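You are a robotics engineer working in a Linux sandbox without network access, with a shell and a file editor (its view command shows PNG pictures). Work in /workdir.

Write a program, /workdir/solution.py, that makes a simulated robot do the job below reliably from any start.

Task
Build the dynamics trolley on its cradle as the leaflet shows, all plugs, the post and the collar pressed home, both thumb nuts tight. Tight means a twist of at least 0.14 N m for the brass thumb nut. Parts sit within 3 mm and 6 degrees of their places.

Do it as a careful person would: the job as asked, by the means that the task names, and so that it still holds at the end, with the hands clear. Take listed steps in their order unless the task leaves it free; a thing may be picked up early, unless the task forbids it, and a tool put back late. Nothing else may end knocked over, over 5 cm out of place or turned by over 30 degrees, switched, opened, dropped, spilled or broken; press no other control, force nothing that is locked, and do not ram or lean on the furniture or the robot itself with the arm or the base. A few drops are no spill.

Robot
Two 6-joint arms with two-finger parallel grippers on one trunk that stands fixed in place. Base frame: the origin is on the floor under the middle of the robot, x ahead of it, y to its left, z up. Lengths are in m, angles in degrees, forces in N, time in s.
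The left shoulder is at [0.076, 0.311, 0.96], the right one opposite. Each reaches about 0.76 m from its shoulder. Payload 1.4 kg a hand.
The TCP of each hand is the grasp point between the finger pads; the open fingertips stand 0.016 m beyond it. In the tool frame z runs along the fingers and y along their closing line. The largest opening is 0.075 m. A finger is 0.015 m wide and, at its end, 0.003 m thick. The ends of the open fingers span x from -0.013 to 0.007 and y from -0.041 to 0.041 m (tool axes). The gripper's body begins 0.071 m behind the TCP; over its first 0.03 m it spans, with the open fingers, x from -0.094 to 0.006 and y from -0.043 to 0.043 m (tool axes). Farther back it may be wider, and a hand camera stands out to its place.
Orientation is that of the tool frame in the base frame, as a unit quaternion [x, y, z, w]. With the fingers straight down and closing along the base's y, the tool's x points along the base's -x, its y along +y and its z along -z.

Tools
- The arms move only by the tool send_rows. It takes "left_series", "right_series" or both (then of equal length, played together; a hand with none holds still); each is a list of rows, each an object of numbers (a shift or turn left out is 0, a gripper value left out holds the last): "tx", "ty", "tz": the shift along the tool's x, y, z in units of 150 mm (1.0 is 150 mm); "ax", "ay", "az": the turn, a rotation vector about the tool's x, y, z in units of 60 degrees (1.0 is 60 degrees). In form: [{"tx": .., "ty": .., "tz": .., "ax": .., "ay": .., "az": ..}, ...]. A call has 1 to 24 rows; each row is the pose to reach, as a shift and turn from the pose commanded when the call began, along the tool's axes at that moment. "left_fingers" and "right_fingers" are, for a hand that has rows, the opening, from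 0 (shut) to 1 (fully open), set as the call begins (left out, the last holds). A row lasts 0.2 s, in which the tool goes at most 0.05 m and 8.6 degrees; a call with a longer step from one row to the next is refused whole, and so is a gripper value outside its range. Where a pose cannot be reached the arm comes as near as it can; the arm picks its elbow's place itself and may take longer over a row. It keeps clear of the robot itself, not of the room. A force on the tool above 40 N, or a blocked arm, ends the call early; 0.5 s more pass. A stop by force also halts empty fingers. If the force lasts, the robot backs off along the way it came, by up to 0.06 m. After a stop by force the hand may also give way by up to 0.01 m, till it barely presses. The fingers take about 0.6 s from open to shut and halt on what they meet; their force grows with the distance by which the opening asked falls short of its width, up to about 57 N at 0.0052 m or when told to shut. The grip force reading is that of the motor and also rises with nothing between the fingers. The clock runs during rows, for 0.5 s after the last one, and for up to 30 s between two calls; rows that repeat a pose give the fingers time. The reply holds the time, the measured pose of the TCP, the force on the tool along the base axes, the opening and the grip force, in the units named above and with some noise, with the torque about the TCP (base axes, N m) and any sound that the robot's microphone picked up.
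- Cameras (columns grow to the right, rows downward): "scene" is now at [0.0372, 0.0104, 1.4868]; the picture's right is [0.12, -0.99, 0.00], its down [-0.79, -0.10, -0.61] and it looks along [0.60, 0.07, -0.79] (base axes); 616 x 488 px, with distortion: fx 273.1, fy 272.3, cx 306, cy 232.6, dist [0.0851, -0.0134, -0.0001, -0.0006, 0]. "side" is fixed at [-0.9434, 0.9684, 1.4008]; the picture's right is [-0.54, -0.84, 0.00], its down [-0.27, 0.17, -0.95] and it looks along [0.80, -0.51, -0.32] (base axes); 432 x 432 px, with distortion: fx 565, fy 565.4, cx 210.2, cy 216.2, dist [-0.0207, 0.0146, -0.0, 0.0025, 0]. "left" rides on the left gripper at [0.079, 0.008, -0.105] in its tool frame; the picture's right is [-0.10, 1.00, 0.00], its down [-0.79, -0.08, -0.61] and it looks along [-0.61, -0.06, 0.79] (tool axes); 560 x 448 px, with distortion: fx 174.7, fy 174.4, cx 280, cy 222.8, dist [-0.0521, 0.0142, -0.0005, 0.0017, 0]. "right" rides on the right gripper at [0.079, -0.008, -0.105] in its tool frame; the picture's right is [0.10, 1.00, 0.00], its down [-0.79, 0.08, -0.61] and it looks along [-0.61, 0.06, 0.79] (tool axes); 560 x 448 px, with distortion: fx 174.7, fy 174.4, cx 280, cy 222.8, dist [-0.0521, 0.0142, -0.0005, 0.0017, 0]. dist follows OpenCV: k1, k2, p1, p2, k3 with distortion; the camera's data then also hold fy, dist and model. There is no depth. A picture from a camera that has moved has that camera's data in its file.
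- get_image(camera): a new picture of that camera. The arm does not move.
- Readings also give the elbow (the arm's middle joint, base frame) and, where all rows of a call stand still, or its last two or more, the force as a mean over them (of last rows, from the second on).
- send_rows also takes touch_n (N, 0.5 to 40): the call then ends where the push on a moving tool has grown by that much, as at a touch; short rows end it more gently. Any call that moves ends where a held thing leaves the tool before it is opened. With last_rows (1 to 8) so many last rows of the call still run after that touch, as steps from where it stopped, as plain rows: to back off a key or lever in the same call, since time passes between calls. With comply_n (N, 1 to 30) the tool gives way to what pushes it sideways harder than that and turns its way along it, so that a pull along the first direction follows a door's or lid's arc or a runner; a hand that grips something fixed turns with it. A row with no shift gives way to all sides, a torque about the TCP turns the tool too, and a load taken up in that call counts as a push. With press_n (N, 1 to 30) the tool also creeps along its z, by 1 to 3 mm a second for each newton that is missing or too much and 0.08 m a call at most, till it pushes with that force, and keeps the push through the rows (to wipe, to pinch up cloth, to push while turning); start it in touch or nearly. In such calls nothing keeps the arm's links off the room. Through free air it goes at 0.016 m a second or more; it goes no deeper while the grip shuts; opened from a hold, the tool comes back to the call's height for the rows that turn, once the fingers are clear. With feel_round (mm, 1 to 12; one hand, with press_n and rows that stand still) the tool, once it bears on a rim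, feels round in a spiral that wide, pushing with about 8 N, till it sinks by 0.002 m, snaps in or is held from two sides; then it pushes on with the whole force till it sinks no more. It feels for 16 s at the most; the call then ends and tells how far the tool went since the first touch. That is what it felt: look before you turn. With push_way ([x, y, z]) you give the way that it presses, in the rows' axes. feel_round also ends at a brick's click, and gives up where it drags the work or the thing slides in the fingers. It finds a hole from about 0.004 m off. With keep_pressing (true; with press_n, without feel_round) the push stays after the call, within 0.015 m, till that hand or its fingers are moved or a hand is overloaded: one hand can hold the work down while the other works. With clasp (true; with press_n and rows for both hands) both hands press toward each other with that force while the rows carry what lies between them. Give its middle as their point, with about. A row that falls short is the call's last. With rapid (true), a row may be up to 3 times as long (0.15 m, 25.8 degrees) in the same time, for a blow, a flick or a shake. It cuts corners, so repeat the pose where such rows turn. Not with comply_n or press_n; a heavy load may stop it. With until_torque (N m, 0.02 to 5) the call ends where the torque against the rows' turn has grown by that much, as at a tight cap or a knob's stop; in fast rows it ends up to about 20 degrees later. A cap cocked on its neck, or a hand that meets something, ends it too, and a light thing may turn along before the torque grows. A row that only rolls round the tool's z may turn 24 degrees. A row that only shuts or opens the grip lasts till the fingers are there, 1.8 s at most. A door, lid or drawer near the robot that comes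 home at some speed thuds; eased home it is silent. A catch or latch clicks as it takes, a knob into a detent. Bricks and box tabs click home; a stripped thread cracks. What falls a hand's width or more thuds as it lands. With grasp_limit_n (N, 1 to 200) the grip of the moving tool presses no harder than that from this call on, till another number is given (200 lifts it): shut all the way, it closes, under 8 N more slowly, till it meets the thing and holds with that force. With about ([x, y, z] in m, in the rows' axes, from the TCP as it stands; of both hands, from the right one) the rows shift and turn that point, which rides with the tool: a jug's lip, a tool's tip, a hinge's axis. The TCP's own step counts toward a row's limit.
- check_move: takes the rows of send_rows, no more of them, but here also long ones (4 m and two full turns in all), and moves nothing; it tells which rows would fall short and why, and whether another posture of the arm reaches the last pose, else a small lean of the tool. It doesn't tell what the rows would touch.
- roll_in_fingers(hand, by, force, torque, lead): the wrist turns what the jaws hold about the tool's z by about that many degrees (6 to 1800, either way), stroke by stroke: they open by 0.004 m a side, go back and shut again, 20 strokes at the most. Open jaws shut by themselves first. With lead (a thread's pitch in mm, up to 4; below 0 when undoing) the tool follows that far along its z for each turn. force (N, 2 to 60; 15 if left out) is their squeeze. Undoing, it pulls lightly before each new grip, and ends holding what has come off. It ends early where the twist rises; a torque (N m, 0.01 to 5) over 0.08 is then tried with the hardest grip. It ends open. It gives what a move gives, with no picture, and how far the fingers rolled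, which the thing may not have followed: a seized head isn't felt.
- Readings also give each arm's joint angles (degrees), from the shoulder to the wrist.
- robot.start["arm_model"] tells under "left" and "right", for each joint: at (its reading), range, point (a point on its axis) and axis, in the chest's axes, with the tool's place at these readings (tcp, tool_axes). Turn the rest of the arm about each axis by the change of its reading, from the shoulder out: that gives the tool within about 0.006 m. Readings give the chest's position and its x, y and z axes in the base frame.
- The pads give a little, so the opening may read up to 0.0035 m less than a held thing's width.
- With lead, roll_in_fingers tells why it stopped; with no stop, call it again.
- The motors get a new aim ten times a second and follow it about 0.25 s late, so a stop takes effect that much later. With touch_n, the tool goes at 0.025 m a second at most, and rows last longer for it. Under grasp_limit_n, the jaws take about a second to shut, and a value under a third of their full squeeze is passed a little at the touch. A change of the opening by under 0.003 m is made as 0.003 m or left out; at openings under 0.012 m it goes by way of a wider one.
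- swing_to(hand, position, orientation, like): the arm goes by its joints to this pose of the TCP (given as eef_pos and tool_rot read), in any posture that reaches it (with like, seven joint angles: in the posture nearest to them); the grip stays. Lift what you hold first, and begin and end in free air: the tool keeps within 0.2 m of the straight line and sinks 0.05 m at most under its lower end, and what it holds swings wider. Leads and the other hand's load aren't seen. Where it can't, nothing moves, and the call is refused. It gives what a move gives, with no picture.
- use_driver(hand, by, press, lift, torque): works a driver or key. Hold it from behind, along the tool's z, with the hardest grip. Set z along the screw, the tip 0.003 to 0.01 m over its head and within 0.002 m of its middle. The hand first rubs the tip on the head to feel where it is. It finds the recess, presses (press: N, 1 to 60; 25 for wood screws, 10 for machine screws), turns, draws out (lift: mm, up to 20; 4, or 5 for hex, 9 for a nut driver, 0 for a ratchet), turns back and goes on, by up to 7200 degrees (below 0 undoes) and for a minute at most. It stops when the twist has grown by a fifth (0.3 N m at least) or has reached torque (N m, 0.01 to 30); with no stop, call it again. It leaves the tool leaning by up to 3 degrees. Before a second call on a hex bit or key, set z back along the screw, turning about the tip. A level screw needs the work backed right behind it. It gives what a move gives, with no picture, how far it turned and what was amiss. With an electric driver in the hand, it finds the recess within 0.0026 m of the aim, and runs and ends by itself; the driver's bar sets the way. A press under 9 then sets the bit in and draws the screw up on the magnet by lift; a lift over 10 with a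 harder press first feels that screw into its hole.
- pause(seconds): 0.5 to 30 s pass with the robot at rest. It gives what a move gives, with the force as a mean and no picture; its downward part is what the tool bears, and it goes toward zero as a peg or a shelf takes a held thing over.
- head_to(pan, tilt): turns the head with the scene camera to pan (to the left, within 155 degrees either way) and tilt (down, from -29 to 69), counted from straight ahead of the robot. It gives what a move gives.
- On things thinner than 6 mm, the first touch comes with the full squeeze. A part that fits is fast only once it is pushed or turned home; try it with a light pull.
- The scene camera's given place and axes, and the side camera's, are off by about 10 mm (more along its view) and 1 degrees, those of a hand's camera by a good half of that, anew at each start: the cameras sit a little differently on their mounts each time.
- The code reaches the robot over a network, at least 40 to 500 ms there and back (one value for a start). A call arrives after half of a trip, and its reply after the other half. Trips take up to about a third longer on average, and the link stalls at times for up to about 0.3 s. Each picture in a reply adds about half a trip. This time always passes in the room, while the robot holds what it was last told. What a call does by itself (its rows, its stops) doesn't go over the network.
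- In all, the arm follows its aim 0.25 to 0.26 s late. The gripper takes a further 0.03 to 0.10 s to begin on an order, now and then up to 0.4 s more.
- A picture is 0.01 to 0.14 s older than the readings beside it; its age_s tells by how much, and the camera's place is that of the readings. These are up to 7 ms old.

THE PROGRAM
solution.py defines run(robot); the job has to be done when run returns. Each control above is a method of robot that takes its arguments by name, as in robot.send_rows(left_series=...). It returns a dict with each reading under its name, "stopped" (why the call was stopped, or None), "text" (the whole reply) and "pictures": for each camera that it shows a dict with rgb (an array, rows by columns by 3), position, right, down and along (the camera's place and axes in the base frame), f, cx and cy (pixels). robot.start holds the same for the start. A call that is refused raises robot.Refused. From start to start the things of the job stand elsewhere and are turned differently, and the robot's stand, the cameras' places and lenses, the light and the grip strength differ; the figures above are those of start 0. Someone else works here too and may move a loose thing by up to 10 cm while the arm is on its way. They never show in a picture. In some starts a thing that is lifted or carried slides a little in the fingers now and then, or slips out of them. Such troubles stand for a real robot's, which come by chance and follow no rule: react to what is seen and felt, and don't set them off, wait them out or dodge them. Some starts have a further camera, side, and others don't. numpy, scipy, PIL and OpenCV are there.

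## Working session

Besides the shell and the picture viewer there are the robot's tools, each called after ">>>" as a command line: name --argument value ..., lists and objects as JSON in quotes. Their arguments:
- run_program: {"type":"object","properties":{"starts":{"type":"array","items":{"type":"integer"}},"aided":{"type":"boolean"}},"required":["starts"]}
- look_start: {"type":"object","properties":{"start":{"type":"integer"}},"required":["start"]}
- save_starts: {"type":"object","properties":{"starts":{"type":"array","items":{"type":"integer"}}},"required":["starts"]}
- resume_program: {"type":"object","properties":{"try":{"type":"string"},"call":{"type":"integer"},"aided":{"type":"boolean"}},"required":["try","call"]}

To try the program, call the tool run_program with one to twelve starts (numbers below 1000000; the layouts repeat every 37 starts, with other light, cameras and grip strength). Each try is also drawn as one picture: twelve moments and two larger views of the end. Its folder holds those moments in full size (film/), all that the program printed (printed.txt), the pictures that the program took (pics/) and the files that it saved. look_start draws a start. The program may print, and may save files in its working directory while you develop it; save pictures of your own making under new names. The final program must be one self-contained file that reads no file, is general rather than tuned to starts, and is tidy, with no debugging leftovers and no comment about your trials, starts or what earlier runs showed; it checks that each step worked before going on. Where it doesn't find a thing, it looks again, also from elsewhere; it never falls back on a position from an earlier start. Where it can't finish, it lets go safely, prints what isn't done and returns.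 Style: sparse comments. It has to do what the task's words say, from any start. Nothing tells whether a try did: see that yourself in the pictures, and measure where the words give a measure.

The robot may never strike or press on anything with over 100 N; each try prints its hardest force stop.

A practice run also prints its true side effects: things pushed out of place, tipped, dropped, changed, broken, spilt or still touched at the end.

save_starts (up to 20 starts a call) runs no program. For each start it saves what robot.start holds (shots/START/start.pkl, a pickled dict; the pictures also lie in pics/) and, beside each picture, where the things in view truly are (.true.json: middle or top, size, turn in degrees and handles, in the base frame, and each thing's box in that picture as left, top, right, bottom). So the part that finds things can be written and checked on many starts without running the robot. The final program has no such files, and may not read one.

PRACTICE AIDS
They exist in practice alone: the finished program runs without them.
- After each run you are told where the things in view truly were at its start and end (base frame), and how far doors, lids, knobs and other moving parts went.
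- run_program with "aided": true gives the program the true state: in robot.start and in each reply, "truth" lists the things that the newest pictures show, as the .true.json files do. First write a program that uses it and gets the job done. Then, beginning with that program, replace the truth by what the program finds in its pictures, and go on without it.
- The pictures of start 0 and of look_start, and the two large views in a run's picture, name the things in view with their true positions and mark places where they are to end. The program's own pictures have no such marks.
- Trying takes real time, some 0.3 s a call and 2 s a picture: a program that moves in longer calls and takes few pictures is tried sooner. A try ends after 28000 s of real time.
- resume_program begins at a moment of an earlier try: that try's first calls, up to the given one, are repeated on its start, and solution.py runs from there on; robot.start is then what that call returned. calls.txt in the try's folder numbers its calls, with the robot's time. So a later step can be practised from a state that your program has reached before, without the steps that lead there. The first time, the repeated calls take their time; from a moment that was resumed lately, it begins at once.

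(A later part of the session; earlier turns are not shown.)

```bash
cd /workdir && cat src/j_build.py
```

```text
class Handler(Planner):
    """Picks parts up, passes them on and lays them down."""

    def holder(self, part):
        return part.parent if part.parent in self.hands else None

    def grip_on(self, part):
        hand = part.parent
        return Grip(hand, inv(part.local), hand.width)

    def way_out(self, hand, tool, width):
        """An opening, and the direction in which the open fingers get clear most freely."""
        options, back = [], -tool[:3, 2]
        inward = unit((hand.chain.points[0] - tool[:3, 3]) * (1, 1, 0))
        for play, way in itertools.product((PLAY, PLAY + 4, PLAY + 10), unit(np.array([EZ, EZ + back, back, back + 0.6 * inward]))):
            opening = min(max(width + play, 13), 75)
            tools = np.array([at(*way * d) @ tool for d in range(0, 46, 5)])
            gaps = self.gaps(tools, hand_points(hand.name, opening), 7)
            options.append((gaps.min() + 0.5 * gaps.mean() + 0.3 * min(hand.room(tools).min(), 8), opening, way))
        return max(options, key=lambda option: option[0])[1:]

    def let_go(self, hand):
        hand.held = None
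        opening, way = self.way_out(hand, hand.pose, max(hand.width, hand.opening - PLAY))
        self.relax(hand, opening)
        self.slide(hand, at(*way * 40) @ hand.pose, 8)

    def back_off(self, hand, part):
        """Leaves a part to the other hand."""
        hand.held = None
        self.relax(hand, max(hand.width + PLAY, hand.opening, 13))
        self.slide(hand, hand.pose @ at(z=-35 - stand_off(part, Grip(hand, inv(part.pose) @ hand.pose, 0))), 8)

    def shut(self, hand, part, width, squeeze):
        self.relax(hand, 0, grasp_limit_n=squeeze)
        hand.width, hand.emptied = width, False
        for _ in range(3):
            if hand.opening > width + 1:
                self.relax(hand)
        if not self.grips_something(hand) or hand.opening > width + 2:
            part.missed.append(part.middle)
            raise Trouble(f'the {hand.name} fingers missed the {part.name}')

    @staticmethod
    def grips_something(hand):
        return hand.opening > hand.width - 4.5 and not (hand.emptied and hand.opening < 3)

    def check_hold(self, part):
        if not self.grips_something(self.holder(part)):
            raise Trouble(f'the {part.name} slipped out')

    def advance(self, part, grip, way, distance):
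        """Lines the open fingers up with a part, and goes along the way to that distance from the grip."""
        hand, tool, slack = grip.hand, part.pose @ grip.pose, 2.5 if distance else 1.2
        near = at(*way * ((hand.pose - tool)[:3, 3] @ way)) @ tool
        self.settle(hand, near, apply(near, (0, 0, 12)), spread((slack, slack, 2 * slack), 1.25 * slack), 3)
        self.slide(hand, at(*way * distance) @ tool, 6, free=False)

    def close_on(self, part, grip, way):
        hand, tool = grip.hand, part.pose @ grip.pose
        part.failed.append(grip.pose)
        self.advance(part, grip, way, 0)
        for slack in (spread((0.9, 0.9, 0.8), 1.5), spread(2.2, 3.5)):
            if self.settle(hand, tool, apply(tool, (0, 0, 12)), slack, 4) * slack[0] > 2.2:
                self.relax(hand)
            if np.abs((tool - hand.pose) @ (0, 0, 12, 1)).max() < 3.4 and angle(tool, hand.pose) < 6:
                break
        else:
            raise Trouble(f'the {hand.name} fingers do not get to the {part.name}')
        self.shut(hand, part, grip.width, 200)
        part.failed.pop()
        hand.held = part

    def approach(self, part, grip):
        """Brings the open fingers close to a part that stands still and makes sure that it is there; returns their way out."""
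        hand, tool = grip.hand, part.pose @ grip.pose
        opening, way = self.way_out(hand, tool, grip.width)
        near = min(stand_off(part, grip, way @ tool[:3, :3]), 38)
        self.travel(hand, at(*way * (near + 25)) @ tool, opening)
        score = self.look(hand, *self.surroundings(part), part).get(part, 0)
        if score >= part.kind.shows:
            self.advance(part, grip, way, near)
            if self.look(hand, *self.surroundings(part), part).get(part, score) > score - 0.45:
                return way
        raise Trouble(f'the {part.name} is not where it was')

    def grasp(self, part, grip):
        self.close_on(part, grip, self.approach(part, grip))
        part.loosen(spread((0.4, 0.4, 0.1), (0.3, 0.3, 1)))
        self.look(grip.hand, *self.surroundings(part), part)
        part.rested, part.slid = part.pose, False
        part.attach(grip.hand)
        part.loosen(spread(0.25, 0.7))
        self.draw_out(part)
        self.slide(grip.hand, at(z=32) @ grip.hand.pose, 6, free=False)
        self.check_hold(part)
        part.loosen(spread((0.5, 0.1, 0.5), (0.3, 1.5, 0.3)), grip.hand.pose)

    def draw_out(self, part):
        """Lifts a plug that was pressed in vain by a little. If it holds back or the trolley comes along, it is set down again."""
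        hand, start, seat = self.holder(part), self.holder(part).pose, part.carrier.pose @ part.place
        if not part.forced or norm((part.pose - seat)[:3, 3]) > 25:
            return
        self.slide(hand, at(z=part.travel + 6) @ start, 4, free=False)
        saved = self.belief.save()
        self.chassis.loosen(spread((2, 2, 5), (3, 3, 1)))
        self.look(hand, *self.family(self.cradle))
        dragged = (part.carrier.pose @ part.place - seat)[2, 3] > 4
        self.belief.restore(saved)
        part.forced = part.stuck = dragged or (hand.pose - start)[2, 3] < 0.5 * (part.travel + 6)
        if part.stuck:
            self.slide(hand, start, 4, free=False)
            self.chassis.loosen(spread((1.5, 1.5, 1), (0.7, 0.7, 1)))
            raise Trouble(f'the {part.name} is stuck')

    def shift_board(self, way, whim):
        """Slides the emptied board over the table by the stand in its middle."""
        knob, board = self.knob, self.knob.parent
        hand, (poses, widths, costs, *_) = self.nearest_hands(knob.middle)[0], knob.kind.grips
        stand = Stand(self, hand, knob, knob.pose, poses, widths, 24, 1)
        stand.costs[hand.room(at(*way) @ stand.tools) < 8] = np.inf
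        chosen = stand.choice(costs + whim * self.belief.random.random(len(costs)), 1)
        if not chosen:
            raise Trouble('no hand can shift the board')
        grip = Grip(hand, inv(knob.pose) @ stand.best(chosen[0])[1], widths[chosen[0]])
        self.close_on(knob, grip, self.approach(knob, grip))
        start, lead = hand.pose, 0
        try:
            for _ in range(4):
                self.slide(hand, at(*way + lead) @ start, 6, free=False)
                short = (way - (hand.pose - start)[:3, 3]) * (1, 1, 0)
                if norm(short) < 8:
                    break
                lead = np.clip(lead + short, -40, 40)
            self.relax(hand)
        finally:
            moved = (hand.pose - start)[:3, 3] * (1, 1, 0)
            board.put(self.table, at(*moved) @ board.local, spread((6, 6, 0.2), (0.05, 0.05, 5)))
        self.let_go(hand)
        self.look_over(hand, board)

    def draw_near(self, card, whim):
        """Draws the card's board closer if the arms are too short to take the card by its faces."""
        poses, widths, *_ = card.kind.grips
        middle, inward = card.parent.pose[:3, 3], -card.parent.pose[:3, 1]
        pulls = [pull for pull in range(20, 140, 10) if (middle + pull * inward)[0] > max(self.table.shape.low[0, 0] + 45, 355)]

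        def room(pull):
            stands = [Stand(self, hand, card, at(*pull * inward) @ card.pose, poses, widths, 32, 1) for hand in self.hands]
            return max(stand.room[stand.costs < np.inf].max(initial=0) for stand in stands)

        if pulls and room(0) < 22:
            self.shift_board(next((pull for pull in pulls if room(pull - 8) > 28), pulls[-1]) * inward, whim)

    def put_back(self, attempt=0):
        """Returns the board to where it stood, if it has been drawn closer."""
        board = self.knob.parent

        def way():
            return (self.cradle.pose @ board.place - board.pose)[:3, 3] * (1, 1, 0)

        if board.place is None:
            return
        if norm(way()) > 15:
            self.shift_board(way(), 0.5 * attempt)
        if norm(way()) > 22:
            raise Trouble('the board is not back in its place')

    def study(self, eyes, part, *others, trust=1):
        """Looks at a held part and at other things, and follows the part if it has slid in the fingers."""
        hand = self.holder(part)
        self.check_hold(part)
        for eye in eyes:
            self.look(eye, *(body for body in others if body is not eye))
        swings = (0.4, 0.5, 0.7) if part.kind.pressed else (0.4, 1.5, 4)
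        # Held by its round boss, the deck can also turn between the pads.
        turns = [swing if part.name == 'deck' else (0.2, swing, 0.2) for swing in swings]
        guesses = [(part.local, spread((shift, 0.1, shift), degrees)) for shift, degrees in zip((0.15, 2, 5), turns)]
        if part.kind.shows > 0:
            guesses += [(at(z=10) @ turn(EY, a) @ at(z=-10) @ part.local, spread((4, 0.1, 4), (0.2, 10, 0.2))) for a in (-20, 20, -45, 45)]
        if self.locate(part, eyes, guesses, hand.pose, trust) < 0.15 and len(eyes) > 1 and hand.opening < 3:
            hand.emptied = True
            raise Trouble(f'the {part.name} does not show in the fingers')

    @staticmethod
    def widest(part, grip):
        """How far the fingers may open to take a part from the other hand."""
        openings = np.clip(grip.width + PLAY + np.array([9, 6, 3, 0]), 13, 75)
        tools = part.pose @ grip.pose @ np.array([[at(z=-z)] for z in range(0, 41, 8)])
        points = apply(tools, hand_points(grip.hand.name, openings))
        gaps = np.min([body.shape.distance(apply(inv(body.pose), points), 4) for body in (part, part.parent)], (0, 1, 3))
        return openings[np.argmax(gaps > gaps[-1] - 0.2)]

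    def hand_over(self, part, grip):
        giver, taker = self.holder(part), grip.hand
        for spare in (10, 3):
            pose = self.meeting(part, self.grip_on(part), grip, spare)
            if pose is not None:
                break
        else:
            raise Trouble(f'the hands cannot meet at the {part.name}')
        near, opening = stand_off(part, grip), self.widest(part, grip)
        waiting = grip.pose @ at(z=-25 - near)
        self.travel(giver, pose @ inv(part.local))
        if self.route(taker, taker.joints(pose @ waiting)) is None:
            self.travel(taker, pose @ waiting, opening)
            self.travel(giver, pose @ inv(part.local), shoo=False)
        self.travel(taker, part.pose @ waiting, opening, shoo=False)
        self.study([giver, taker], part, *self.on_table(), *self.hands)
        if self.hands_gap(self.grip_on(part), grip) < 1:
            raise Trouble(f'the {part.name} has slid in the fingers')
        self.advance(part, grip, -taker.pose[:3, 2], near)
        self.study([giver, taker], part, *self.on_table(), *self.hands)
        self.close_on(part, grip, -taker.pose[:3, 2])
        part.loosen(spread(0.3, 1))
        self.look(giver, part)
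        self.look(taker, part)
        part.attach(taker)
        self.back_off(giver, part)
        part.loosen(spread(0.3, 1))
        self.study([taker, giver], part)

    def set_down(self, part):
        """Lays a held part on a free spot of the table."""
        hand, kind = self.holder(part), part.kind
        near = self.table.shape.low[0, 0] + 70
        spots = np.array([(near + x, y, TABLE) for x in range(0, 150, 20) for y in range(-240, 241, 30)], float)
        free = self.gaps(np.eye(4), spots[:, None] + 12 * EZ, 150, [self.table]) - kind.shape.radius
        spots = spots[np.argsort(-np.minimum(free, 40) - 0.03 * hand.side * spots[:, 1])[:8]]
        rests = [rest @ same for rest in resting_poses(kind) for same in kind.same]
        hanging = turn(EY, 180) @ part.local
        rests.append(at(*-apply(hanging, kind.shape.centre) * (1, 1, 0)) @ hanging)
        points, options = np.vstack([self.load_points(hand), hand_points(hand.name, hand.opening + PLAY)]), []
        for rest in rests:
            tool = rest @ inv(part.local)
            tool = at(z=0.5 - apply(tool, points)[:, 2].min()) @ tool
            drop = apply(tool @ part.local, kind.shape.corners)[:, 2].min()
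            tools = np.array([at(*spot) @ turn(EZ, yaw) @ tool for spot in spots for yaw in range(0, 360, 20)])
            room = np.minimum(hand.room(tools), hand.room(at(z=40) @ tools))
            shaky = kind.round and (abs(rest[2, 2]) < 0.5) != (part.name == 'post')
            costs = 0.3 * drop + tool[2, 2] + 3 * (rest is rests[-1]) + 4 * shaky - 0.03 * np.minimum(room, 25)
            options += [(cost, T) for cost, T in zip(costs[room > 6], tools[room > 6])]
        for _, tool in sorted(options, key=lambda option: option[0])[:300]:
            if self.gaps(tool, points, 12, [self.table]) >= 12:
                self.travel(hand, at(z=35) @ tool)
                self.slide(hand, tool, 5, free=False)
                part.attach(self.table)
                return self.let_go(hand)
        raise Trouble(f'there is no room to lay the {part.name} down')


class Fitter(Handler):
    """Sets held parts into their seats."""

    # In N: down, aside and outward.
    PUSHES = ((11, 0, 0), (15, 0, 0), (15, 3, 0), (15, -3, 0), (19, 0, 0), (19, 4, 0), (19, -4, 0), (19, 0, 4), (19, 0, -4),
              (22, 0, 0), (22, 4, 0), (22, -4, 0), (25, 0, 0), (28, 0, 0))

    def watch(self, hand, part, tool, around):
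        """Takes the free hand's camera to where it sees a part, held with that tool pose, from another side; returns that hand."""
        other, point = self.other(hand), apply(tool @ part.local, part.shape.centre)
        self.send(other, [other.aim], 13)
        tools, sights, lengths = self.viewpoints(other, point, 130, 0.03)
        own = unit(point - (tool @ hand.mount)[:3, 3])
        merits = norm(np.cross(sights, own)) * norm(sights[:, :2]) ** 0.5 / lengths
        if part.kind.thin:
            merits *= (sights @ tool[:3, 1]) ** 2
        points = apply(tools, np.vstack([hand_points(other.name, other.opening, False), (-44, 0, -150), (-44, 0, -200)]))
        merits *= (other.side * (points[..., 1] - point[1])).min(1) > -45
        for q in (hand.q, hand.joints(tool)):
            merits *= hand.shape.distance(apply(inv(hand.pose_at(q)), points), 25).min(1) >= 25
            merits *= norm(points[:, :, None] - hand.spheres(q)[8:]).min((1, 2)) > 70
        bodies, found = self.bodies(), []
        wanted = [bodies.index(b) for b in around + [part]]
        for k in np.argsort(-merits)[:min(np.count_nonzero(merits), 300)]:
            q = other.joints(tools[k])
            if (all(norm(sights[k] - sights[j]) > 0.15 for _, j in found)
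                    and all(self.arms_gap(other, q, p, 22) >= 22 for p in (hand.q, hand.joints(tool)))
                    and self.clearance(other, [q], 20)[0] >= 20):
< truncated lines 280-376 >
...height - self.height(part), self.feelers(part)[0][0]
        self.follow(hand, [hand.q + d * up for d in np.linspace(0, way, max(int(abs(way) / 5), 2) + 1)[1:]], free=False)

    def sound(self, part):
        """Sets the post on the rim of its hole, since a picture hardly tells how far it has slid along its length."""
        if part.name != 'post':
            return
        hand, (moves, ways) = self.holder(part), self.feelers(part)
        touching = at(*8 * ways[0], part.travel) @ part.carrier.pose @ part.place @ inv(part.local)
        self.slide(hand, hand.pose_at(hand.nearest(touching) + max(self.height(part) - part.travel, 7) * moves[0]), 5, free=False)
        self.sink(part, part.travel - 4.5)
        self.push(hand, -4 * EZ, part.pose[:3, 3])
        part.local = part.local @ at(z=part.travel - self.seen_offset(part)[2])
        self.lift_off(part)

    def lift_off(self, part):
        hand = self.holder(part)
        if self.height(part) < part.travel - 7:
            self.slide(hand, at(z=part.travel - self.height(part)) @ hand.pose, 4, free=False)
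        self.sink(part, part.travel + 7 + 4 * part.kind.corner.any())
        part.loosen(spread((0.2, 0.05, 0.2), (0.1, 0.5, 0.1)), hand.pose)

    def hovering(self, part, askew):
        """The tool's pose from which the shoulder alone lowers a part to its seat, or askew to it."""
        hand, up = self.holder(part), self.feelers(part)[0][0]
        touching = at(z=part.travel) @ part.carrier.pose @ part.place @ askew @ inv(part.local)
        return hand.pose_at(hand.nearest(touching) + (6 + 2 * part.kind.corner.any()) * up)

    def line_up(self, part, eyes, trust, askew=np.eye(4)):
        before = part.local
        self.slide(self.holder(part), self.hovering(part, askew), 5, free=False)
        self.study(eyes, part, *self.family(self.cradle), trust=trust)
        if not trust or abs((inv(before) @ part.local)[2, 3]) > 0.7:
            self.sound(part)

    def lower(self, part, askew=np.eye(4)):
        hand, tool = self.holder(part), self.hovering(part, askew)
        if norm((tool - hand.pose)[:3, 3]) > 4:
            self.slide(hand, tool, 5, free=False)
        self.settle(hand, tool, (tool @ part.local)[:3, 3], spread((0.55, 0.55, 1.8), 1.0), 6)
        self.sink(part, part.travel - 4.5)
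        if self.height(part) > part.travel + 7:
            part.local = inv(hand.pose) @ at(z=part.travel - self.height(part)) @ part.pose
            part.slid, part.forced = True, part.kind.pressed
            raise Trouble(f'the {part.name} touches too soon')

    def peck(self, part, eyes):
        """Lowers a part at one place after another, the likeliest first, sweeps it sideways there and yields."""
        hand = self.holder(part)
        outward = unit((part.pose[:3, 3] - hand.chain.points[0]) * (1, 1, 0))
        axes = np.array([outward, np.cross(EZ, outward)])
        places = np.stack(np.mgrid[-9:9.1:0.25, -9:9.1:0.25], -1)
        # The part may have slid along the pads unseen.
        closing = axes @ unit(hand.pose[:3, 1] * (1, 1, 0))
        part.tries += 1
        odds = fresh = bell(norm(places) / min(0.7 + 0.8 * part.tries, 3.5)) + 0.06 * bell(places @ closing / 1.3) * bell(norm(places) / 4.5)

        def swept(place):
            radial, sideways = np.moveaxis(places - place, -1, 0)
            return 0.8 * bell(radial / part.kind.play) * bell((sideways / 3) ** 3)

        seen = part.local
        for k in range(12):
            if k % 4 == 0:
                self.line_up(part, eyes, k == 0)
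                odds, seen = fresh if norm((part.local - seen)[:3, 3]) > 2 else odds, part.local
            best = places.reshape(-1, 2)[cv2.filter2D(odds, -1, swept(0), borderType=cv2.BORDER_CONSTANT).argmax()]
            part.local = at(*-best @ axes @ hand.pose[:3, :3]) @ seen
            self.lower(part)
            odds = odds * (1 - swept(best + (outward @ self.offset(part)[0], 0)))
            self.sweep(part)
            yield
            part.local = seen

    def has_dropped(self, part):
        return self.height(part) < part.travel - (5 if part.kind.pressed else 3.5)

    def sweep(self, part, span=5.5):
        """Bears lightly on a part and draws it to both sides with the first joint alone, till it drops or is held."""
        hand, (moves, ways) = self.holder(part), self.feelers(part)
        bearing = self.push_aim(hand, -0.8 * EZ, part.pose[:3, 3])

        def draw_to(lead):
            aim = bearing + (lead - start) * moves[1]
            self.send(hand, [(hand.aim + aim) / 2, aim])
            return ways[0] @ self.offset(part)[0][:2]

        start = place = ways[0] @ self.offset(part)[0][:2]
        last = 0
        for way in BOTH:
            lead = place + 2.5 * way
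            while span - way * place > 0.4 and abs(lead - place) < 14 and not self.has_dropped(part):
                lead += way * np.clip(span - way * place, 1.2, 2.5)
                place, last = draw_to(lead), way
        if last:
            draw_to(place - 6 * last)

    def square_up(self, block):
        """Takes in that a block lies flat against the pads."""
        side = block.local[:3, np.abs(block.local[1, :3]).argmax()]
        tilt = np.cross(side * np.sign(side[1]), EY)
        A = twist_map(block.local) @ self.belief.between(block, block.parent)
        self.belief.learn(A[3::2], tilt[::2], np.radians([0.15, 0.15]))

    def tip_in(self, part, eyes):
        """Lowers a block with one corner low, draws it along till the walls stop that corner and yields, time after time."""
        seat, along = part.carrier.pose @ part.place, self.feelers(part)[1][1]
        ahead = np.copysign(1, along @ seat[:2, :2])
        for k, yaw in enumerate((0, 1.2, -1.2, 0, 2.4, -2.4, 3.6, -3.6)):
            askew = at(*-2.2 * ahead) @ turn(EZ, yaw) @ part.kind.rocked(*ahead)
            self.line_up(part, eyes, k < 2, askew)
            self.square_up(part)
            self.lower(part, askew)
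            self.zigzag(part, along, 6.5 + k // 3)
            yield

    def zigzag(self, part, along, span, strokes=8):
        hand, (moves, ways) = self.holder(part), self.feelers(part, along)
        start, drag, lag = ways[1] @ self.offset(part)[0][:2], 3.0, 0.0
        for k in range(1, strokes + 1):
            if self.height(part) < part.travel - 4.5:
                break
            way = (-1) ** k
            goal = np.array([2.8 * way, start + span * k / strokes])
            gap = goal - ways @ self.offset(part)[0][:2]
            change = np.array([-5, gap[0] + way * drag, max(gap[1] + lag, 0)]) @ moves
            self.send(hand, [hand.q + hand.bias + change + np.sign(change) * hand.friction(hand.q)] * 2)
            gap = goal - ways @ self.offset(part)[0][:2]
            drag, lag = np.clip(drag + 0.6 * way * gap[0], 0, 12), np.clip(lag + 0.6 * gap[1], -2, 8)

    def seen_offset(self, part):
        """The shift of a held part off its seat, from a picture, since a load bends the arm beyond its readings."""
        hand, saved = self.holder(part), self.belief.save()
        hand.loosen()
        self.look(hand, *self.family(self.cradle))
        shift = self.offset(part)[0]
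        self.belief.restore(saved)
        return shift

    def gauge(self, part):
        """The height of a held part over its seat; it is infinite if the part is beside the seat."""
        shift = self.seen_offset(part)
        aside = shift @ part.carrier.pose[:3, part.kind.thin:2]
        return shift[2] if norm(aside) < 4 + 2 * part.kind.corner.any() else np.inf

    def has_entered(self, part):
        if part.kind.pressed or self.height(part) > part.travel - 4.5:
            self.push(self.holder(part), -(6 if part.kind.pressed else 2.5) * EZ, part.pose[:3, 3])
        return self.height(part) < part.travel - 2 and self.gauge(part) < part.travel - 2.3

    def slide_home(self, part):
        self.slide(self.holder(part), at(z=-1) @ part.carrier.pose @ part.place @ inv(part.local), 4, free=False)

    def lower_home(self, part):
        """Takes a loose part that has entered down to its seat; returns whether it got there."""
        hand = self.holder(part)
        for again in (False, True):
            self.slide_home(part)
            if again:
                self.sweep(part)
            self.push(hand, -3 * EZ, part.pose[:3, 3])
            if self.gauge(part) < part.kind.falls + 0.5:
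                self.relax(hand)
                return True
        return False

    def centre(self, card, eyes):
        """Shifts the card along its slot till it stands in the middle."""
        hand = self.holder(card)
        for _ in range(5):
            self.study(eyes, card, *self.family(self.cradle))
            if self.lengthwise(card) < 1.2:
                break
            tool = at(z=3) @ card.carrier.pose @ card.place @ inv(card.local)
            self.slide(hand, tool, 4, free=False)
            self.settle(hand, tool, (tool @ card.local)[:3, 3], spread((0.6, 0.6, 2), 2), 3)

    def press_home(self, part):
        hand = self.holder(part)
        other = self.other(hand)
        if self.height(part) > 7:
            self.slide_home(part)
        if np.abs(other.q - other.home).max() > 0.1:
            self.travel(other, other.home, shoo=False)
        self.press(hand, part, part.pose[:3, 3], self.PUSHES[:4])
        # Under a harder push a block would swing in the fingers, and so would a part that its seat does not guide.
        if part.kind.round and not part.snapped and self.gauge(part) < part.travel - 4:
            self.press(hand, part, part.pose[:3, 3], self.PUSHES[4:])
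        if not part.snapped:
            part.loosen(spread((0.7, 0.2, 1.5), (0.3, 2, 0.3)), hand.pose)
            self.study([hand], part, *self.family(self.cradle))
            if not self.is_started(part):
                self.draw_out(part)
                raise Trouble(f'the {part.name} has come out of its seat')
        return [hand]

    def press(self, hand, part, point, pushes):
        """Pushes down on a part, ever harder, till it snaps home. Rocking frees it if it is wedged."""
        outward = unit((point - hand.chain.points[0]) * (1, 1, 0))

        def is_borne(force):
            # The arm counts as blocked when its aim lies too deep; a push that leans outward needs less depth.
            aim = self.push_aim(hand, force, point)
            depth = unstep(inv(hand.chain.pose(hand.q)) @ hand.chain.pose(aim))
            return norm(depth[:3]) < 215 and np.degrees(norm(depth[3:])) < 35 and hand.chain.room(aim, 19) > 1

        part.forced = True
        with contextlib.suppress(Trouble):
            for size, aside, out in pushes:
                forces = [(out + size * slant) * outward + aside * np.cross(EZ, outward) - size * EZ for slant in (0, 0.12, 0.25, -0.15)]
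                force = next(filter(is_borne, forces), None)
                if force is None or part.snapped and size > 11 or norm(hand.force) > 35:
                    break
                self.push(hand, force, point)
        for size in (1.5, 0):
            self.push(hand, -size * EZ, point)

    def poke(self, part, choice):
        """Presses a part that stands in its seat home with the fingertips."""
        top = (part.carrier.pose @ part.place)[:3, 3] + part.kind.shape.high[:, 2].max() * EZ
        opening, options = part.kind.poke, []
        leans = np.array([turn(EZ, yaw) @ turn(EY, 180 - lean) for yaw in range(0, 360, 15) for lean in range(-60, 61, 10)])
        ends = apply(leans, TIPS)
        lowest = np.where(np.abs(ends[:, :1, 2] - ends[:, 1:, 2]) < 1, ends.mean(1), ends[np.arange(len(ends)), ends[..., 2].argmin(1)])
        leans[:, :3, 3] = top - lowest
        for hand in self.hands:
            room = np.minimum(hand.room(leans), hand.room(at(z=30) @ leans))
            tools, room = leans[room > 0], room[room > 0]
            if len(tools):
                gaps = self.gaps(tools, hand_points(hand.name, opening), 5, [part])
                costs = 2 * tools[:, 2, 2] - 0.05 * np.minimum(room, 20) - 0.2 * gaps + 0.002 * norm(top - hand.chain.points[0])
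                costs += 0.1 * np.abs(hand.joints(tools)[:, 5]) + 0.5 * choice * self.belief.random.random(len(costs))
                options += [(cost, hand, T) for cost, T in zip(costs[gaps > 1.5], tools[gaps > 1.5])]
        if not options:
            raise Trouble(f'no fingertip gets at the {part.name}')
        _, hand, tool = min(options, key=lambda option: option[0])
        self.travel(hand, at(z=self.height(part) + 30) @ tool, 25)
        self.look(hand, *self.family(self.cradle))
        top_now = apply(part.pose, part.kind.shape.high[:, 2].max() * EZ)
        if not part.kind.round:
            top_now[:2] += np.clip(top - top_now, -3, 3)[:2]
        tool, point = at(*top_now - top) @ tool, apply(inv(tool), top)
        up = np.eye(6)[1] / hand.jacobian(top_now)[2, 1]
        ready = hand.pose_at(hand.nearest(tool) + 6 * up)
        self.slide(hand, ready, 6, opening=opening)
        self.settle(hand, ready, apply(ready, point), spread((0.8, 0.8, 2), 2.5), 4)
        self.follow(hand, [hand.q - 5 * up, hand.q - 10 * up], free=False)
        self.press(hand, part, apply(hand.pose, point), self.PUSHES)
        self.slide(hand, at(z=35) @ hand.pose, 8, free=False)
        self.relax(hand, 25)
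        return hand

    def review(self, part, eyes):
        """Looks how a part has come to rest at its seat; returns how well it shows."""
        self.chassis.loosen(spread((0.3, 0.3, 0.05), (0.05, 0.05, 0.2)))
        for eye in eyes:
            self.look(eye, *self.surroundings(part))
        guesses = [(part.local, spread((0.7, 0.7, 1.5), 2)), (part.place, spread(0.5, 1)), (part.local, spread(4, 8))]
        return self.locate(part, eyes, guesses[:3 if part.kind.shows > 0 else 2])

    def confirm(self, part, eyes, by_sight):
        """Sees that a part which has been let go is home, and presses it again if it has not snapped.

        With by_sight, a push fit counts as home without a snap if it looks so."""
        stuck, part.stuck = part.stuck, False
        score = 1 if part.snapped or not eyes else self.review(part, eyes)
        for choice in range(3):
            if stuck and not self.is_started(part):
                part.put(part.carrier, at(z=part.travel / 2) @ part.place, spread(1, 1))
            if part.kind.pressed and not part.snapped and self.is_started(part):
                hand = self.poke(part, choice)
                score = 1 if part.snapped else self.review(part, [hand])
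        if part.kind.pressed:
            home = part.snapped or by_sight and self.is_home(part) and score > part.kind.shows
        elif part.kind.thin:
            home = self.is_home(part) and score > 0.3
        else:
            home = self.is_home(part) or score < 0.3
        if not home:
            raise Trouble(f'the {part.name} is not home')
        part.put(part.carrier, part.place, spread(0.4, 0.5))
        part.seated = True
```

>>> save_starts --starts '[0]'

```text
shots/0: start.pkl, pics/000_scene.true.json, pics/000_right.true.json, pics/000_left.true.json, pics/000_side.true.json
```

```bash
cd /workdir && sed -n 278,378p src/j_build.py
```

```text
                    and all(self.arms_gap(other, q, p, 22) >= 22 for p in (hand.q, hand.joints(tool)))
                    and self.clearance(other, [q], 20)[0] >= 20):
                scene = [(b.shape, tools[k] if b is other else b.pose) for b in bodies]
                outline = Outline(other.picture, tools[k] @ other.camera.local, scene, wanted)
                mine = outline.body == wanted[-1]
                near = ~mine & (norm(outline.points - point) < 60)
                found.append((merits[k] * np.sqrt(mine.sum() * near.sum()) * lengths[k] ** 0.5, k))
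                if len(found) == 10:
                    break
        for _, k in sorted(found, reverse=True):
            path = self.route(other, other.joints(tools[k]), 0)
            if path:
                self.follow(other, path)
                return [other]
        return []

    def examine(self, part):
        """Shows a held part to the other hand's camera in free air, since it may have slid or swung between the pads."""
        hand = self.holder(part)
        spot = at(max(self.cradle.pose[0, 3] - 150, 330), 40 * hand.side, 950)
        tools = np.array([spot @ turn(EY, 180 - pitch) for pitch in range(0, 61, 15)])
        tool = tools[hand.room(tools).argmax()]
        self.travel(hand, tool)
        eyes = [hand] + self.watch(hand, part, tool, [hand])
        for eye in eyes:
            self.look(eye, *self.on_table(), self.other(eye))
        before, fits = self.belief.save(), []
        for swing in range(-75, 76, 15) if part.kind.thin else (-10, 0, 10):
            self.belief.restore(before)
            guess = at(z=10) @ turn(EY, swing) @ at(z=-10) @ part.local, spread((3, 0.1, 3), (0.2, 7, 0.2))
            fits.append((self.locate(part, eyes, [guess], hand.pose) - 0.001 * abs(swing), self.belief.save()))
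        self.belief.restore(max(fits, key=lambda fit: fit[0])[1])
        self.study(eyes, part)

    def offset(self, part):
        """The part's shift off its seat along the world's axes, and its angle to it."""
        seats = part.carrier.pose @ part.place @ part.kind.same
        seat = seats[np.argmax((seats[:, :3, :3] * part.pose[:3, :3]).sum((1, 2)))]
        turned = rotvec(seat[:3, :3].T @ part.pose[:3, :3])
        return part.pose[:3, 3] - seat[:3, 3], np.degrees(norm(turned[:2] if part.kind.round else turned))

    def height(self, part):
        return self.offset(part)[0][2]

    def lengthwise(self, part):
        return abs(self.offset(part)[0] @ part.carrier.pose[:3, 0])

    def is_started(self, part):
        shift, degrees = self.offset(part)
        return norm(shift[:2]) < 5 and degrees < 20 and shift[2] < part.travel - 2.3

    def is_home(self, part):
        shift, degrees = self.offset(part)
        if part.kind.thin and self.lengthwise(part) > 2.3:
            return False
        return norm(shift[:2]) < 4 and degrees < 6 and shift[2] < (1.5 if part.kind.pressed else 3)

    def release(self, part):
        hand = self.holder(part)
        part.attach(part.carrier)
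        self.let_go(hand)

    def insert(self, part):
        """Carries a held part to its seat and works it in; returns the hands that have it in view."""
        hand, grip = self.holder(part), self.grip_on(part)
        stand = Stand(self, hand, part, part.carrier.pose @ part.place, grip.pose[None], np.array([grip.width]), part.travel + 10, 1, True)
        cost, tool = stand.best(0)
        if cost == np.inf:
            raise Trouble(f'the {part.name} cannot be set in with this grip')
        part.place = inv(part.carrier.pose) @ tool @ part.local
        self.travel(hand, at(z=part.travel + (27 if part.name == 'post' else 17)) @ tool)
        eyes = [hand] + self.watch(hand, part, tool, self.family(part.carrier))
        self.study(eyes, part, *self.family(self.cradle))
        self.sound(part)
        for _ in (self.tip_in if part.kind.corner.any() else self.peck)(part, eyes):
            if self.has_entered(part):
                if part.kind.pressed:
                    return self.press_home(part)
                if self.lower_home(part):
                    if part.kind.thin:
                        self.centre(part, eyes)
                    return eyes
            self.lift_off(part)
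        raise Trouble(f'the {part.name} does not go in')

    def feelers(self, part, way=(0, 0)):
        """Joint moves that take a held part 1 mm up, to the side and along, each of which can be made while it rests on something."""
        J, joints = self.holder(part).jacobian((part.carrier.pose @ part.place)[:3, 3]), np.eye(6)
        up = joints[1] / J[2, 1]
        options = [(joints[j] - up * J[2, j]) * sign for j in (2, 3) for sign in BOTH]
        along = max((move for move in options if J[:2] @ move @ way >= 0),
                    key=lambda move: norm(J[:2] @ move) / (abs(move[1]) * (1 if move[1] * up[1] < 0 else 4) + 0.1))
        moves = np.array([up, joints[0] / norm(J[:2, 0]), along / norm(J[:2] @ along)])
        return moves, moves[1:] @ J[:2].T

    def sink(self, part, height):
        """Brings a held part to a height with the shoulder alone, which does not go astray at a touch."""
        hand = self.holder(part)
        way, up = height - self.height(part), self.feelers(part)[0][0]
        self.follow(hand, [hand.q + d * up for d in np.linspace(0, way, max(int(abs(way) / 5), 2) + 1)[1:]], free=False)
```

```bash
cd /workdir && cat src/c_view.py src/e_belief.py
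```

```text
def tone(rgb):
    """Log brightness and two log colour ratios; their differences ignore exposure and tint."""
    log = np.log(rgb + np.float32(14))
    return log @ np.array([[0.2, 0.9, -0.45], [0.25, -0.9, -0.45], [0.1, 0, 0.9]], np.float32)


def likeness(tones, colour):
    return np.exp(-0.5 * (((tones - tone(np.array(colour))) / (0.25, 0.16, 0.22)) ** 2).sum(-1))


def lookup(image, uv):
    flat = np.asarray(uv, np.float32).reshape(-1, 2)
    padded = np.zeros((len(flat) // 512 * 512 + 512, 2), np.float32)
    padded[:len(flat)] = flat
    out = cv2.remap(image, padded.reshape(-1, 512, 2), None, cv2.INTER_LINEAR, borderMode=cv2.BORDER_REPLICATE)
    return out.reshape(len(padded), -1)[:len(flat)].reshape(uv.shape[:-1] + (-1,))


class Picture:
    def __init__(self, data):
        self.rgb = np.asarray(data['rgb'], np.float32)
        self.f = np.array([data['f'], data.get('fy', data['f'])])
        self.middle = np.array([data['cx'], data['cy']])
        self.dist = np.array(data.get('dist', np.zeros(5)), float)
        self.size = np.array(self.rgb.shape[1::-1])
        self.stated = at(*np.array(data['position']) * 1000)
        self.stated[:3, :3] = Rotation.from_matrix(np.c_[data['right'], data['down'], data['along']]).as_matrix()
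        self._tones = {}

    def tones(self, blur):
        if blur not in self._tones:
            self._tones[blur] = tone(cv2.GaussianBlur(self.rgb, (0, 0), blur))
        return self._tones[blur]

    def project(self, points):
        """Pixels of points in the camera's frame."""
        z = np.maximum(points[..., 2], 1e-3)
        x, y = np.clip(points[..., 0] / z, -3, 3), np.clip(points[..., 1] / z, -3, 3)
        k1, k2, p1, p2, k3 = self.dist
        r2 = x * x + y * y
        s = np.minimum(r2, 5.0 if self.f[0] < 200 else 2.6)
        gain = 1 + s * (k1 + s * (k2 + s * k3))
        u = x * gain + 2 * p1 * x * y + p2 * (r2 + 2 * x * x)
        v = y * gain + 2 * p2 * x * y + p1 * (r2 + 2 * y * y)
        return np.stack([u, v], -1) * self.f + self.middle

    def rays(self, uv):
        K = np.array([[self.f[0], 0, self.middle[0]], [0, self.f[1], self.middle[1]], [0, 0, 1]])
        xy = cv2.undistortPoints(np.asarray(uv, float).reshape(-1, 1, 2), K, self.dist)[:, 0]
        return unit(np.c_[xy, np.ones(len(xy))])

    def slopes(self, camera, points):
        """Pixels of world points, and their change with a shift of the points."""
        local = apply(inv(camera), points)
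        uv = self.project(local)
        return uv, np.stack([self.project(local + 0.01 * e) - uv for e in camera[:3, :3]], -1) * 100

    def inside(self, uv, margin=3):
        return ((uv > margin) & (uv < self.size - 1 - margin)).all(-1)


class Outline:
    """The visible colour edges of some of the bodies, as a camera should show them."""

    def __init__(self, picture, camera, bodies, wanted, spacing=2.0, width=1.6):
        eye, back = camera[:3, 3], inv(camera)
        parts = []
        for b in wanted:
            shape, T = bodies[b]
            sight = shape.points - apply(inv(T), eye)
            facing = np.einsum('nkj,nj->nk', shape.faces, sight) < 0
            k = np.flatnonzero(np.where(shape.finish[shape.owner, 1] > 0, facing.any(1), facing[:, 0] != facing[:, 1]))
            local = apply(back @ T, shape.points[k])
            seen = (local[:, 2] > 15) & picture.inside(picture.project(local))
            k, local = k[seen], local[seen]
            ahead = picture.project(local + 0.01 * shape.tangents[k] @ (back @ T)[:3, :3].T)
            run = np.cumsum(norm(ahead - picture.project(local)) * 100 * shape.length[k]) / spacing
            k = k[np.diff(np.floor(run), prepend=0) > 0]
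            out = unit(np.cross(shape.tangents[k], sight[k]))
            out *= np.sign((out * shape.faces[k].sum(1)).sum(1))[:, None]
            R = T[:3, :3].T
            parts.append((np.full(len(k), b), shape.owner[k], *shape.finish[shape.owner[k]].T,
                          apply(T, shape.points[k]), shape.tangents[k] @ R, out @ R))
        body, owner, shiny, shade, points, tangents, out = map(np.concatenate, zip(*parts))
        uv, slope = picture.slopes(camera, points)
        along = unit(np.einsum('nij,nj->ni', slope, tangents))
        normal = np.c_[-along[:, 1], along[:, 0]]
        rate = np.einsum('ni,nij,nj->n', normal, slope, out)
        normal *= np.sign(rate)[:, None]
        offsets = np.array([-width, -0.4, 0.4, width])[:, None, None] / np.maximum(np.abs(rate), 0.05)[:, None]
        hit, solid, colour = cast(eye, unit(points + offsets * out - eye).reshape(-1, 3), bodies)
        hit, solid, colour = hit.reshape(4, -1), solid.reshape(4, -1), colour.reshape(4, -1, 3)
        inner, outer = 0.4 * colour[0] + 0.6 * colour[1], 0.6 * colour[2] + 0.4 * colour[3]
        keep = (hit[1] == body) & (solid[1] == owner) & (colour[:, :, 0] >= 0).all(0)
        # At its rim a shiny piece shows what lies behind it, dimmed.
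        mirrors = shiny > 0
        inner[mirrors] = 0.78 * outer[mirrors]
        keep &= np.where(mirrors, outer.mean(1) > 90, norm(tone(np.abs(colour[2])) - tone(np.abs(colour[1]))) + shade > 0.17)
        self.picture = picture
        self.body, self.points, self.shade = body[keep], points[keep], shade[keep].astype(np.float32)
        self.uv, self.slope, self.normal = uv[keep], slope[keep], normal[keep]
        self.inner, self.outer = inner[keep], outer[keep]
        self.contrast = tone(self.outer.astype(np.float32)) - tone(self.inner.astype(np.float32))

    def motion(self):
        """How each edge point's pixel follows a twist of its body about the world's origin."""
        return np.concatenate([self.slope, np.cross(self.points[:, None], self.slope)], 2)

    def contrasts(self, uv, blur, reach, pick=slice(None)):
        """The contrasts that the picture has at uv, and the nearest ones that the edges could have."""
        tones, shift = self.picture.tones(blur), self.normal[pick] * reach
        found = lookup(tones, uv + shift) - lookup(tones, uv - shift)
        wanted = np.broadcast_to(self.contrast[pick], found.shape).copy()
        wanted[..., 0] += np.clip(found[..., 0] - wanted[..., 0], -self.shade[pick], self.shade[pick])
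        return found, wanted

    def match(self, uv=None, blur=0.7, reach=1.5, pick=slice(None)):
        """Per edge point, from 1 where the picture has the expected contrast down to -1."""
        found, wanted = self.contrasts(self.uv[pick] if uv is None else uv, blur, reach, pick)
        squares = np.einsum('...i,...i->...', found, found) + np.einsum('...i,...i->...', wanted, wanted)
        return 2 * np.einsum('...i,...i->...', found, wanted) / (squares + 0.004 + 0.04 * self.shade[pick])

    def measure(self, uv, reach):
        """How far each edge lies from uv along its normal, in pixels, and a weight for that."""
        s = np.arange(-reach - 1.0, reach + 1.01, 0.5)
        side = np.c_[self.normal[:, 1], -self.normal[:, 0]][:, None] * 0.7
        line = uv[:, None] + s[:, None] * self.normal[:, None]
        rgb = sum(lookup(self.picture.rgb, line + k * side) for k in (-1, 0, 1)) / 3
        darker = self.contrasts(uv, 0.7, reach + 0.5)[1][:, :1] - self.contrast[:, :1]
        inner = (self.inner + 14) * np.exp(-darker / 0.55) - 14
        change, grey = self.outer - inner, unit(self.outer + inner)
        way = change - 0.6 * grey * (change * grey).sum(1, keepdims=True)
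        profile = np.einsum('nsc,nc->ns', rgb, way / ((way * change).sum(1, keepdims=True) + 1))
        rise = profile[:, 2:] - profile[:, :-2]
        mid = rise[:, 1:-1]
        peak = (mid >= rise[:, :-2]) & (mid >= rise[:, 2:])
        k = np.argmax(peak * np.minimum(mid, 0.6) * np.exp(-0.5 * (s[2:-2] / reach) ** 2), 1)
        n = np.arange(len(k))
        a, b, c = rise[n, k], rise[n, k + 1], rise[n, k + 2]
        offset = s[k + 2] + 0.25 * np.clip((a - c) / np.minimum(a - 2 * b + c, -1e-6), -1, 1)
        weight = peak[n, k] * np.clip(b / 0.2, 0, 1) * np.clip(b * norm(change) / 14, 0, 1)
        return offset, weight * np.clip(self.match(uv + offset[:, None] * self.normal) * 2, 0, 1)


class Cover:
    """Where something covers the large plain faces of the known scene: as greyness on wood, as streaks on the table."""

    def __init__(self, picture, camera, bodies, wanted):
        uv = np.stack(np.meshgrid(*(np.arange(0.5, size, 2) for size in picture.size)), -1)
        body, _, colour = cast(camera[:3, 3], picture.rays(uv) @ camera[:3, :3].T, bodies)
        faces = np.where(np.isin(body, wanted), np.round(colour[:, 0]) + 1000 * (body + 1), 0).reshape(uv.shape[:2])
        tones = picture.tones(0.7)
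        odd = np.zeros(tones.shape[:2], np.float32)
        for face, first, count in zip(*np.unique(faces, return_index=True, return_counts=True)):
            plain = cv2.erode(cv2.resize(np.uint8(faces == face), picture.size.tolist()), np.ones((7, 7))) > 0
            if face and count > 400 and plain.sum() > 1500:
                off = (tones - np.median(tones[plain], 0)) * plain[..., None]
                way = (tone(np.array(GREY)) - tone(colour[first]))[1:]
                if norm(way) > 0.25:
                    share = off[..., 1:] @ way / (0.6 * way @ way)
                else:
                    light = np.clip(128 + 300 * off[..., 0], 0, 255).astype(np.uint8)
                    share = cv2.morphologyEx(cv2.absdiff(light, cv2.medianBlur(light, 41)), cv2.MORPH_CLOSE, np.ones((7, 7))) / 36
                odd[plain] = np.clip(share[plain], 0, 1) - 0.4
        self.picture, self.camera = picture, camera
        self.layers = np.dstack([cv2.GaussianBlur(odd, (0, 0), 1), odd != 0, picture.tones(0.5)[..., :2]])

    def by_post(self, middles, axes, fine):
        """How well posts with these middles and axes explain it, about in square mm."""
        sights = unit(middles - self.camera[:3, 3])
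        facing, side = np.minimum(np.abs((sights * axes).sum(1)), 1), unit(np.cross(axes, sights))
        frames = np.stack([side, np.cross(side, axes), axes], 1)

        def sample(*xyz):
            offsets = np.stack(np.broadcast_arrays(*xyz), -1)
            points = apply(inv(self.camera), middles[:, None] + offsets.reshape(-1, 3) @ frames)
            return lookup(self.layers, self.picture.project(points)).reshape(len(axes), *offsets.shape[:-1], -1)

        along = np.arange(-27.5, 28, 3 if fine else 9)[:, None]
        radii, around = np.where(along < -16.5, 3.8, 5.6), np.arange(6) * np.pi / 3
        flank = sample(radii * (-0.7, 0, 0.7), 0, along)[..., 0].mean(2)
        if fine:
            inner, outer = (sample((radii + d) * BOTH, 0, along) for d in BOTH)
            flank += ((np.minimum(5 * norm((outer - inner)[..., 2:]), 1) - 0.4) * inner[..., 1] * outer[..., 1]).mean(2)
        # The foot of an upright post mirrors what it stands on. A shadow, unlike the post, goes on past its ends.
        flank = (flank * (1 - axes[:, 2:] * (0.5 - along.T / 59))).mean(1)
        beyond = sample((0, 0, 0, 0, -15, 15), 0, (-47, -39, 39, 47, 0, 0))[..., 0].mean(1) + 0.4
        top = sample(3.8 * np.cos(around), 3.8 * np.sin(around), 29.5)[..., 0].mean(1)
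        return 600 * np.sqrt(1 - facing ** 2) * (flank - 1.2 * beyond * (1 - facing ** 2)) + 200 * facing * top
def spread(shift, degrees):
    """Standard deviations of a pose, from a number or three for its shift and for its turn."""
    return np.r_[np.ones(3) * shift, np.ones(3) * np.radians(degrees)]


class Belief:
    """One Kalman filter over all poses and over the errors of the arms and cameras."""

    def __init__(self):
        self.cover = np.zeros((0, 0))
        self.owners = []
        self.random = np.random.default_rng(0)

    def enrol(self, owner, sigma):
        n = len(self.cover)
        self.cover = np.pad(self.cover, (0, len(sigma)))
        self.cover[n:, n:] = np.diag(np.square(sigma))
        self.owners.append(owner)
        return slice(n, n + len(sigma))

    def nudge(self, change):
        for owner in self.owners:
            owner.nudge(change[owner.slot])

    def save(self):
        return self.cover.copy(), [(owner.parent, owner.local.copy()) for owner in self.owners]

    def restore(self, saved):
        self.cover = saved[0].copy()
        for owner, (parent, local) in zip(self.owners, saved[1]):
            owner.parent, owner.local = parent, local.copy()

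    def between(self, body, other):
        """How the body's pose relative to the other follows the filter's state, in the body's frame."""
        return twist_map(inv(body.pose)) @ (body.twists() - other.twists())

    def doubt(self, body, other):
        A = self.between(body, other)
        return A @ self.cover @ A.T

    def learn(self, A, gap, sigma):
        gain = np.linalg.solve(A @ self.cover @ A.T + np.diag(np.square(sigma)), A @ self.cover).T
        self.nudge(gain @ gap)
        self.cover -= gain @ A @ self.cover
        self.cover = (self.cover + self.cover.T) / 2

    def search(self, picture, camera, bodies, group, anchor):
        """Tries many poses of the group within its doubt; returns the best as a step in the anchor's frame."""
        scene = [(b.shape, b.pose) for b in bodies]
        wanted = [bodies.index(b) for b in group]
        frame, view, doubt = anchor.pose, camera.pose, self.doubt(anchor, camera)
        best, cloud, prior = np.eye(4), 1.7 * doubt, np.linalg.pinv(doubt, 1e-12)
        for blur, count in ((2.5, 3000), (1.6, 1500), (1.0, 900), (0.7, 500)):
            move = frame @ best @ inv(frame)
            for k in wanted:
                scene[k] = bodies[k].shape, move @ bodies[k].pose
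            outline = Outline(picture, view, scene, wanted, 2.0, 1.6)
            if len(outline.uv) < 10:
                break
            pick = self.random.permutation(len(outline.uv))[:200]
            steps = self.random.multivariate_normal(np.zeros(6), cloud, count, check_valid='ignore')
            steps[0] = 0
            shifts = np.einsum('nij,kj->kni', outline.motion()[pick] @ twist_map(frame @ best), steps)
            if blur > 1 and np.median(norm(shifts)) < 1.2 * blur:
                continue
            total = steps + unstep(best)
            score = outline.match(outline.uv[pick] + shifts, blur, 1.2 * blur + 0.7, pick).mean(1)
            top = np.argsort(0.002 * ((total @ prior) * total).sum(1) - score)[:25]
            best, cloud = best @ step(steps[top[0]]), np.cov(steps[top].T) + 0.02 * cloud
        return unstep(best)

    def fit(self, picture, camera, bodies, group):
        """Matches a group that moves as one to the picture; returns how well each body shows."""
        saved, anchor, n = self.save(), group[0], len(self.cover)
        wanted = [bodies.index(b) for b in group]

        def trace():
            return Outline(picture, camera.pose, [(b.shape, b.pose) for b in bodies], wanted)

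        outline, total = trace(), np.zeros(n)
        if len(outline.uv) < 10:
            return {}
        A = self.between(anchor, camera)
        motion = outline.motion() @ twist_map(anchor.pose) @ A
        if np.median(((motion @ self.cover) * motion).sum((1, 2))) > 1.0:
            found = self.search(picture, camera, bodies, group, anchor)
            total = self.cover @ A.T @ np.linalg.solve(A @ self.cover @ A.T + 1e-12 * np.eye(6), found)
            self.nudge(total)
            outline = trace()
        for reach in (3, 2, 2):
            if len(outline.uv) < 10:
                self.restore(saved)
                return {}
            offset, weight = outline.measure(outline.uv, reach)
            across = np.einsum('ni,nij->nj', outline.normal, outline.motion())
            members = [(outline.body == k, bodies[k].twists() - camera.twists()) for k in wanted if k in outline.body]
            change = np.zeros(n)
            for _ in range(4):
                H, g = np.zeros((n, n)), np.zeros(n)
                for own, twists in members:
                    J, r = across[own], offset[own]
                    w = weight[own] / (1 + ((r - J @ (twists @ change)) / (reach / 3)) ** 2)
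                    w /= 0.3 ** 2 * (1 + w.sum() / 60)
                    # Blur may swell or shrink a whole outline, so its size says little.
                    swell = J.T @ w / (w.sum() + 0.25 ** -2)
                    H += twists.T @ (J.T @ (J * w[:, None]) - np.outer(swell, J.T @ w)) @ twists
                    g += twists.T @ (J.T @ (w * r) - swell * (w @ r))
                after = np.linalg.solve(np.eye(n) + self.cover @ H, self.cover)
                change = after @ (g + H @ total) - total
            self.nudge(change)
            total += change
            outline = trace()
            if norm(change @ np.swapaxes(motion, 1, 2)).max() < 0.4:
                break
        match = outline.match() if len(outline.uv) else np.zeros(0)
        if len(match) < 10 or match.mean() < 0.22:
            self.restore(saved)
            return {b: 0.0 for b in group}
        self.cover = (after + after.T) / 2
        return {bodies[k]: match[outline.body == k].mean() for k in wanted if (outline.body == k).sum() >= 8}

    def see(self, picture, camera, bodies, wanted):
        """Learns from one picture, group by group, the large and well known things first."""
        todo, scores = list(wanted), {}
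        while todo:
            anchor = todo[0]
            slack = [np.diag(self.doubt(b, anchor)) @ np.repeat([1, b.shape.radius ** 2], 3) for b in todo]
            group = [b for b, s in zip(todo, slack) if s < 2.0 ** 2]
            scores.update(self.fit(picture, camera, bodies, group))
            todo = [b for b in todo if b not in group]
        return scores


class Body:
    """A rigid thing, placed relative to its parent."""

    def __init__(self, belief, name, shape, parent, local, sigma):
        self.belief, self.name, self.shape, self.parent, self.local = belief, name, shape, parent, local.copy()
        self.slot = belief.enrol(self, sigma)

    @property
    def pose(self):
        return self.local if self.parent is None else self.parent.pose @ self.local

    @property
    def middle(self):
        return apply(self.pose, self.shape.centre) if self.shape else self.pose[:3, 3]

    def nudge(self, change):
        self.local = self.local @ step(change)

    def twists(self):
        out = np.zeros((6, len(self.belief.cover))) if self.parent is None else self.parent.twists()
        out[:, self.slot] = twist_map(self.pose)
        return out

    def attach(self, parent):
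        """Gives the body a new parent and leaves it where it is."""
        F = np.eye(len(self.belief.cover))
        F[self.slot] = self.belief.between(self, parent)
        self.belief.cover = F @ self.belief.cover @ F.T
        self.parent, self.local = parent, inv(parent.pose) @ self.pose

    def loosen(self, sigma, frame=None):
        """Adds doubt, given about the body's middle along the axes of a frame (the world's if None)."""
        axes = at(*self.middle)
        if frame is not None:
            axes[:3, :3] = frame[:3, :3]
        G = twist_map(inv(self.pose) @ axes) * sigma
        self.belief.cover[self.slot, self.slot] += G @ G.T

    def put(self, parent, local, sigma):
        """Forgets what was known and starts again from this place."""
        self.parent, self.local = parent, local.copy()
        self.belief.cover[self.slot] = self.belief.cover[:, self.slot] = 0
        self.loosen(sigma)
```

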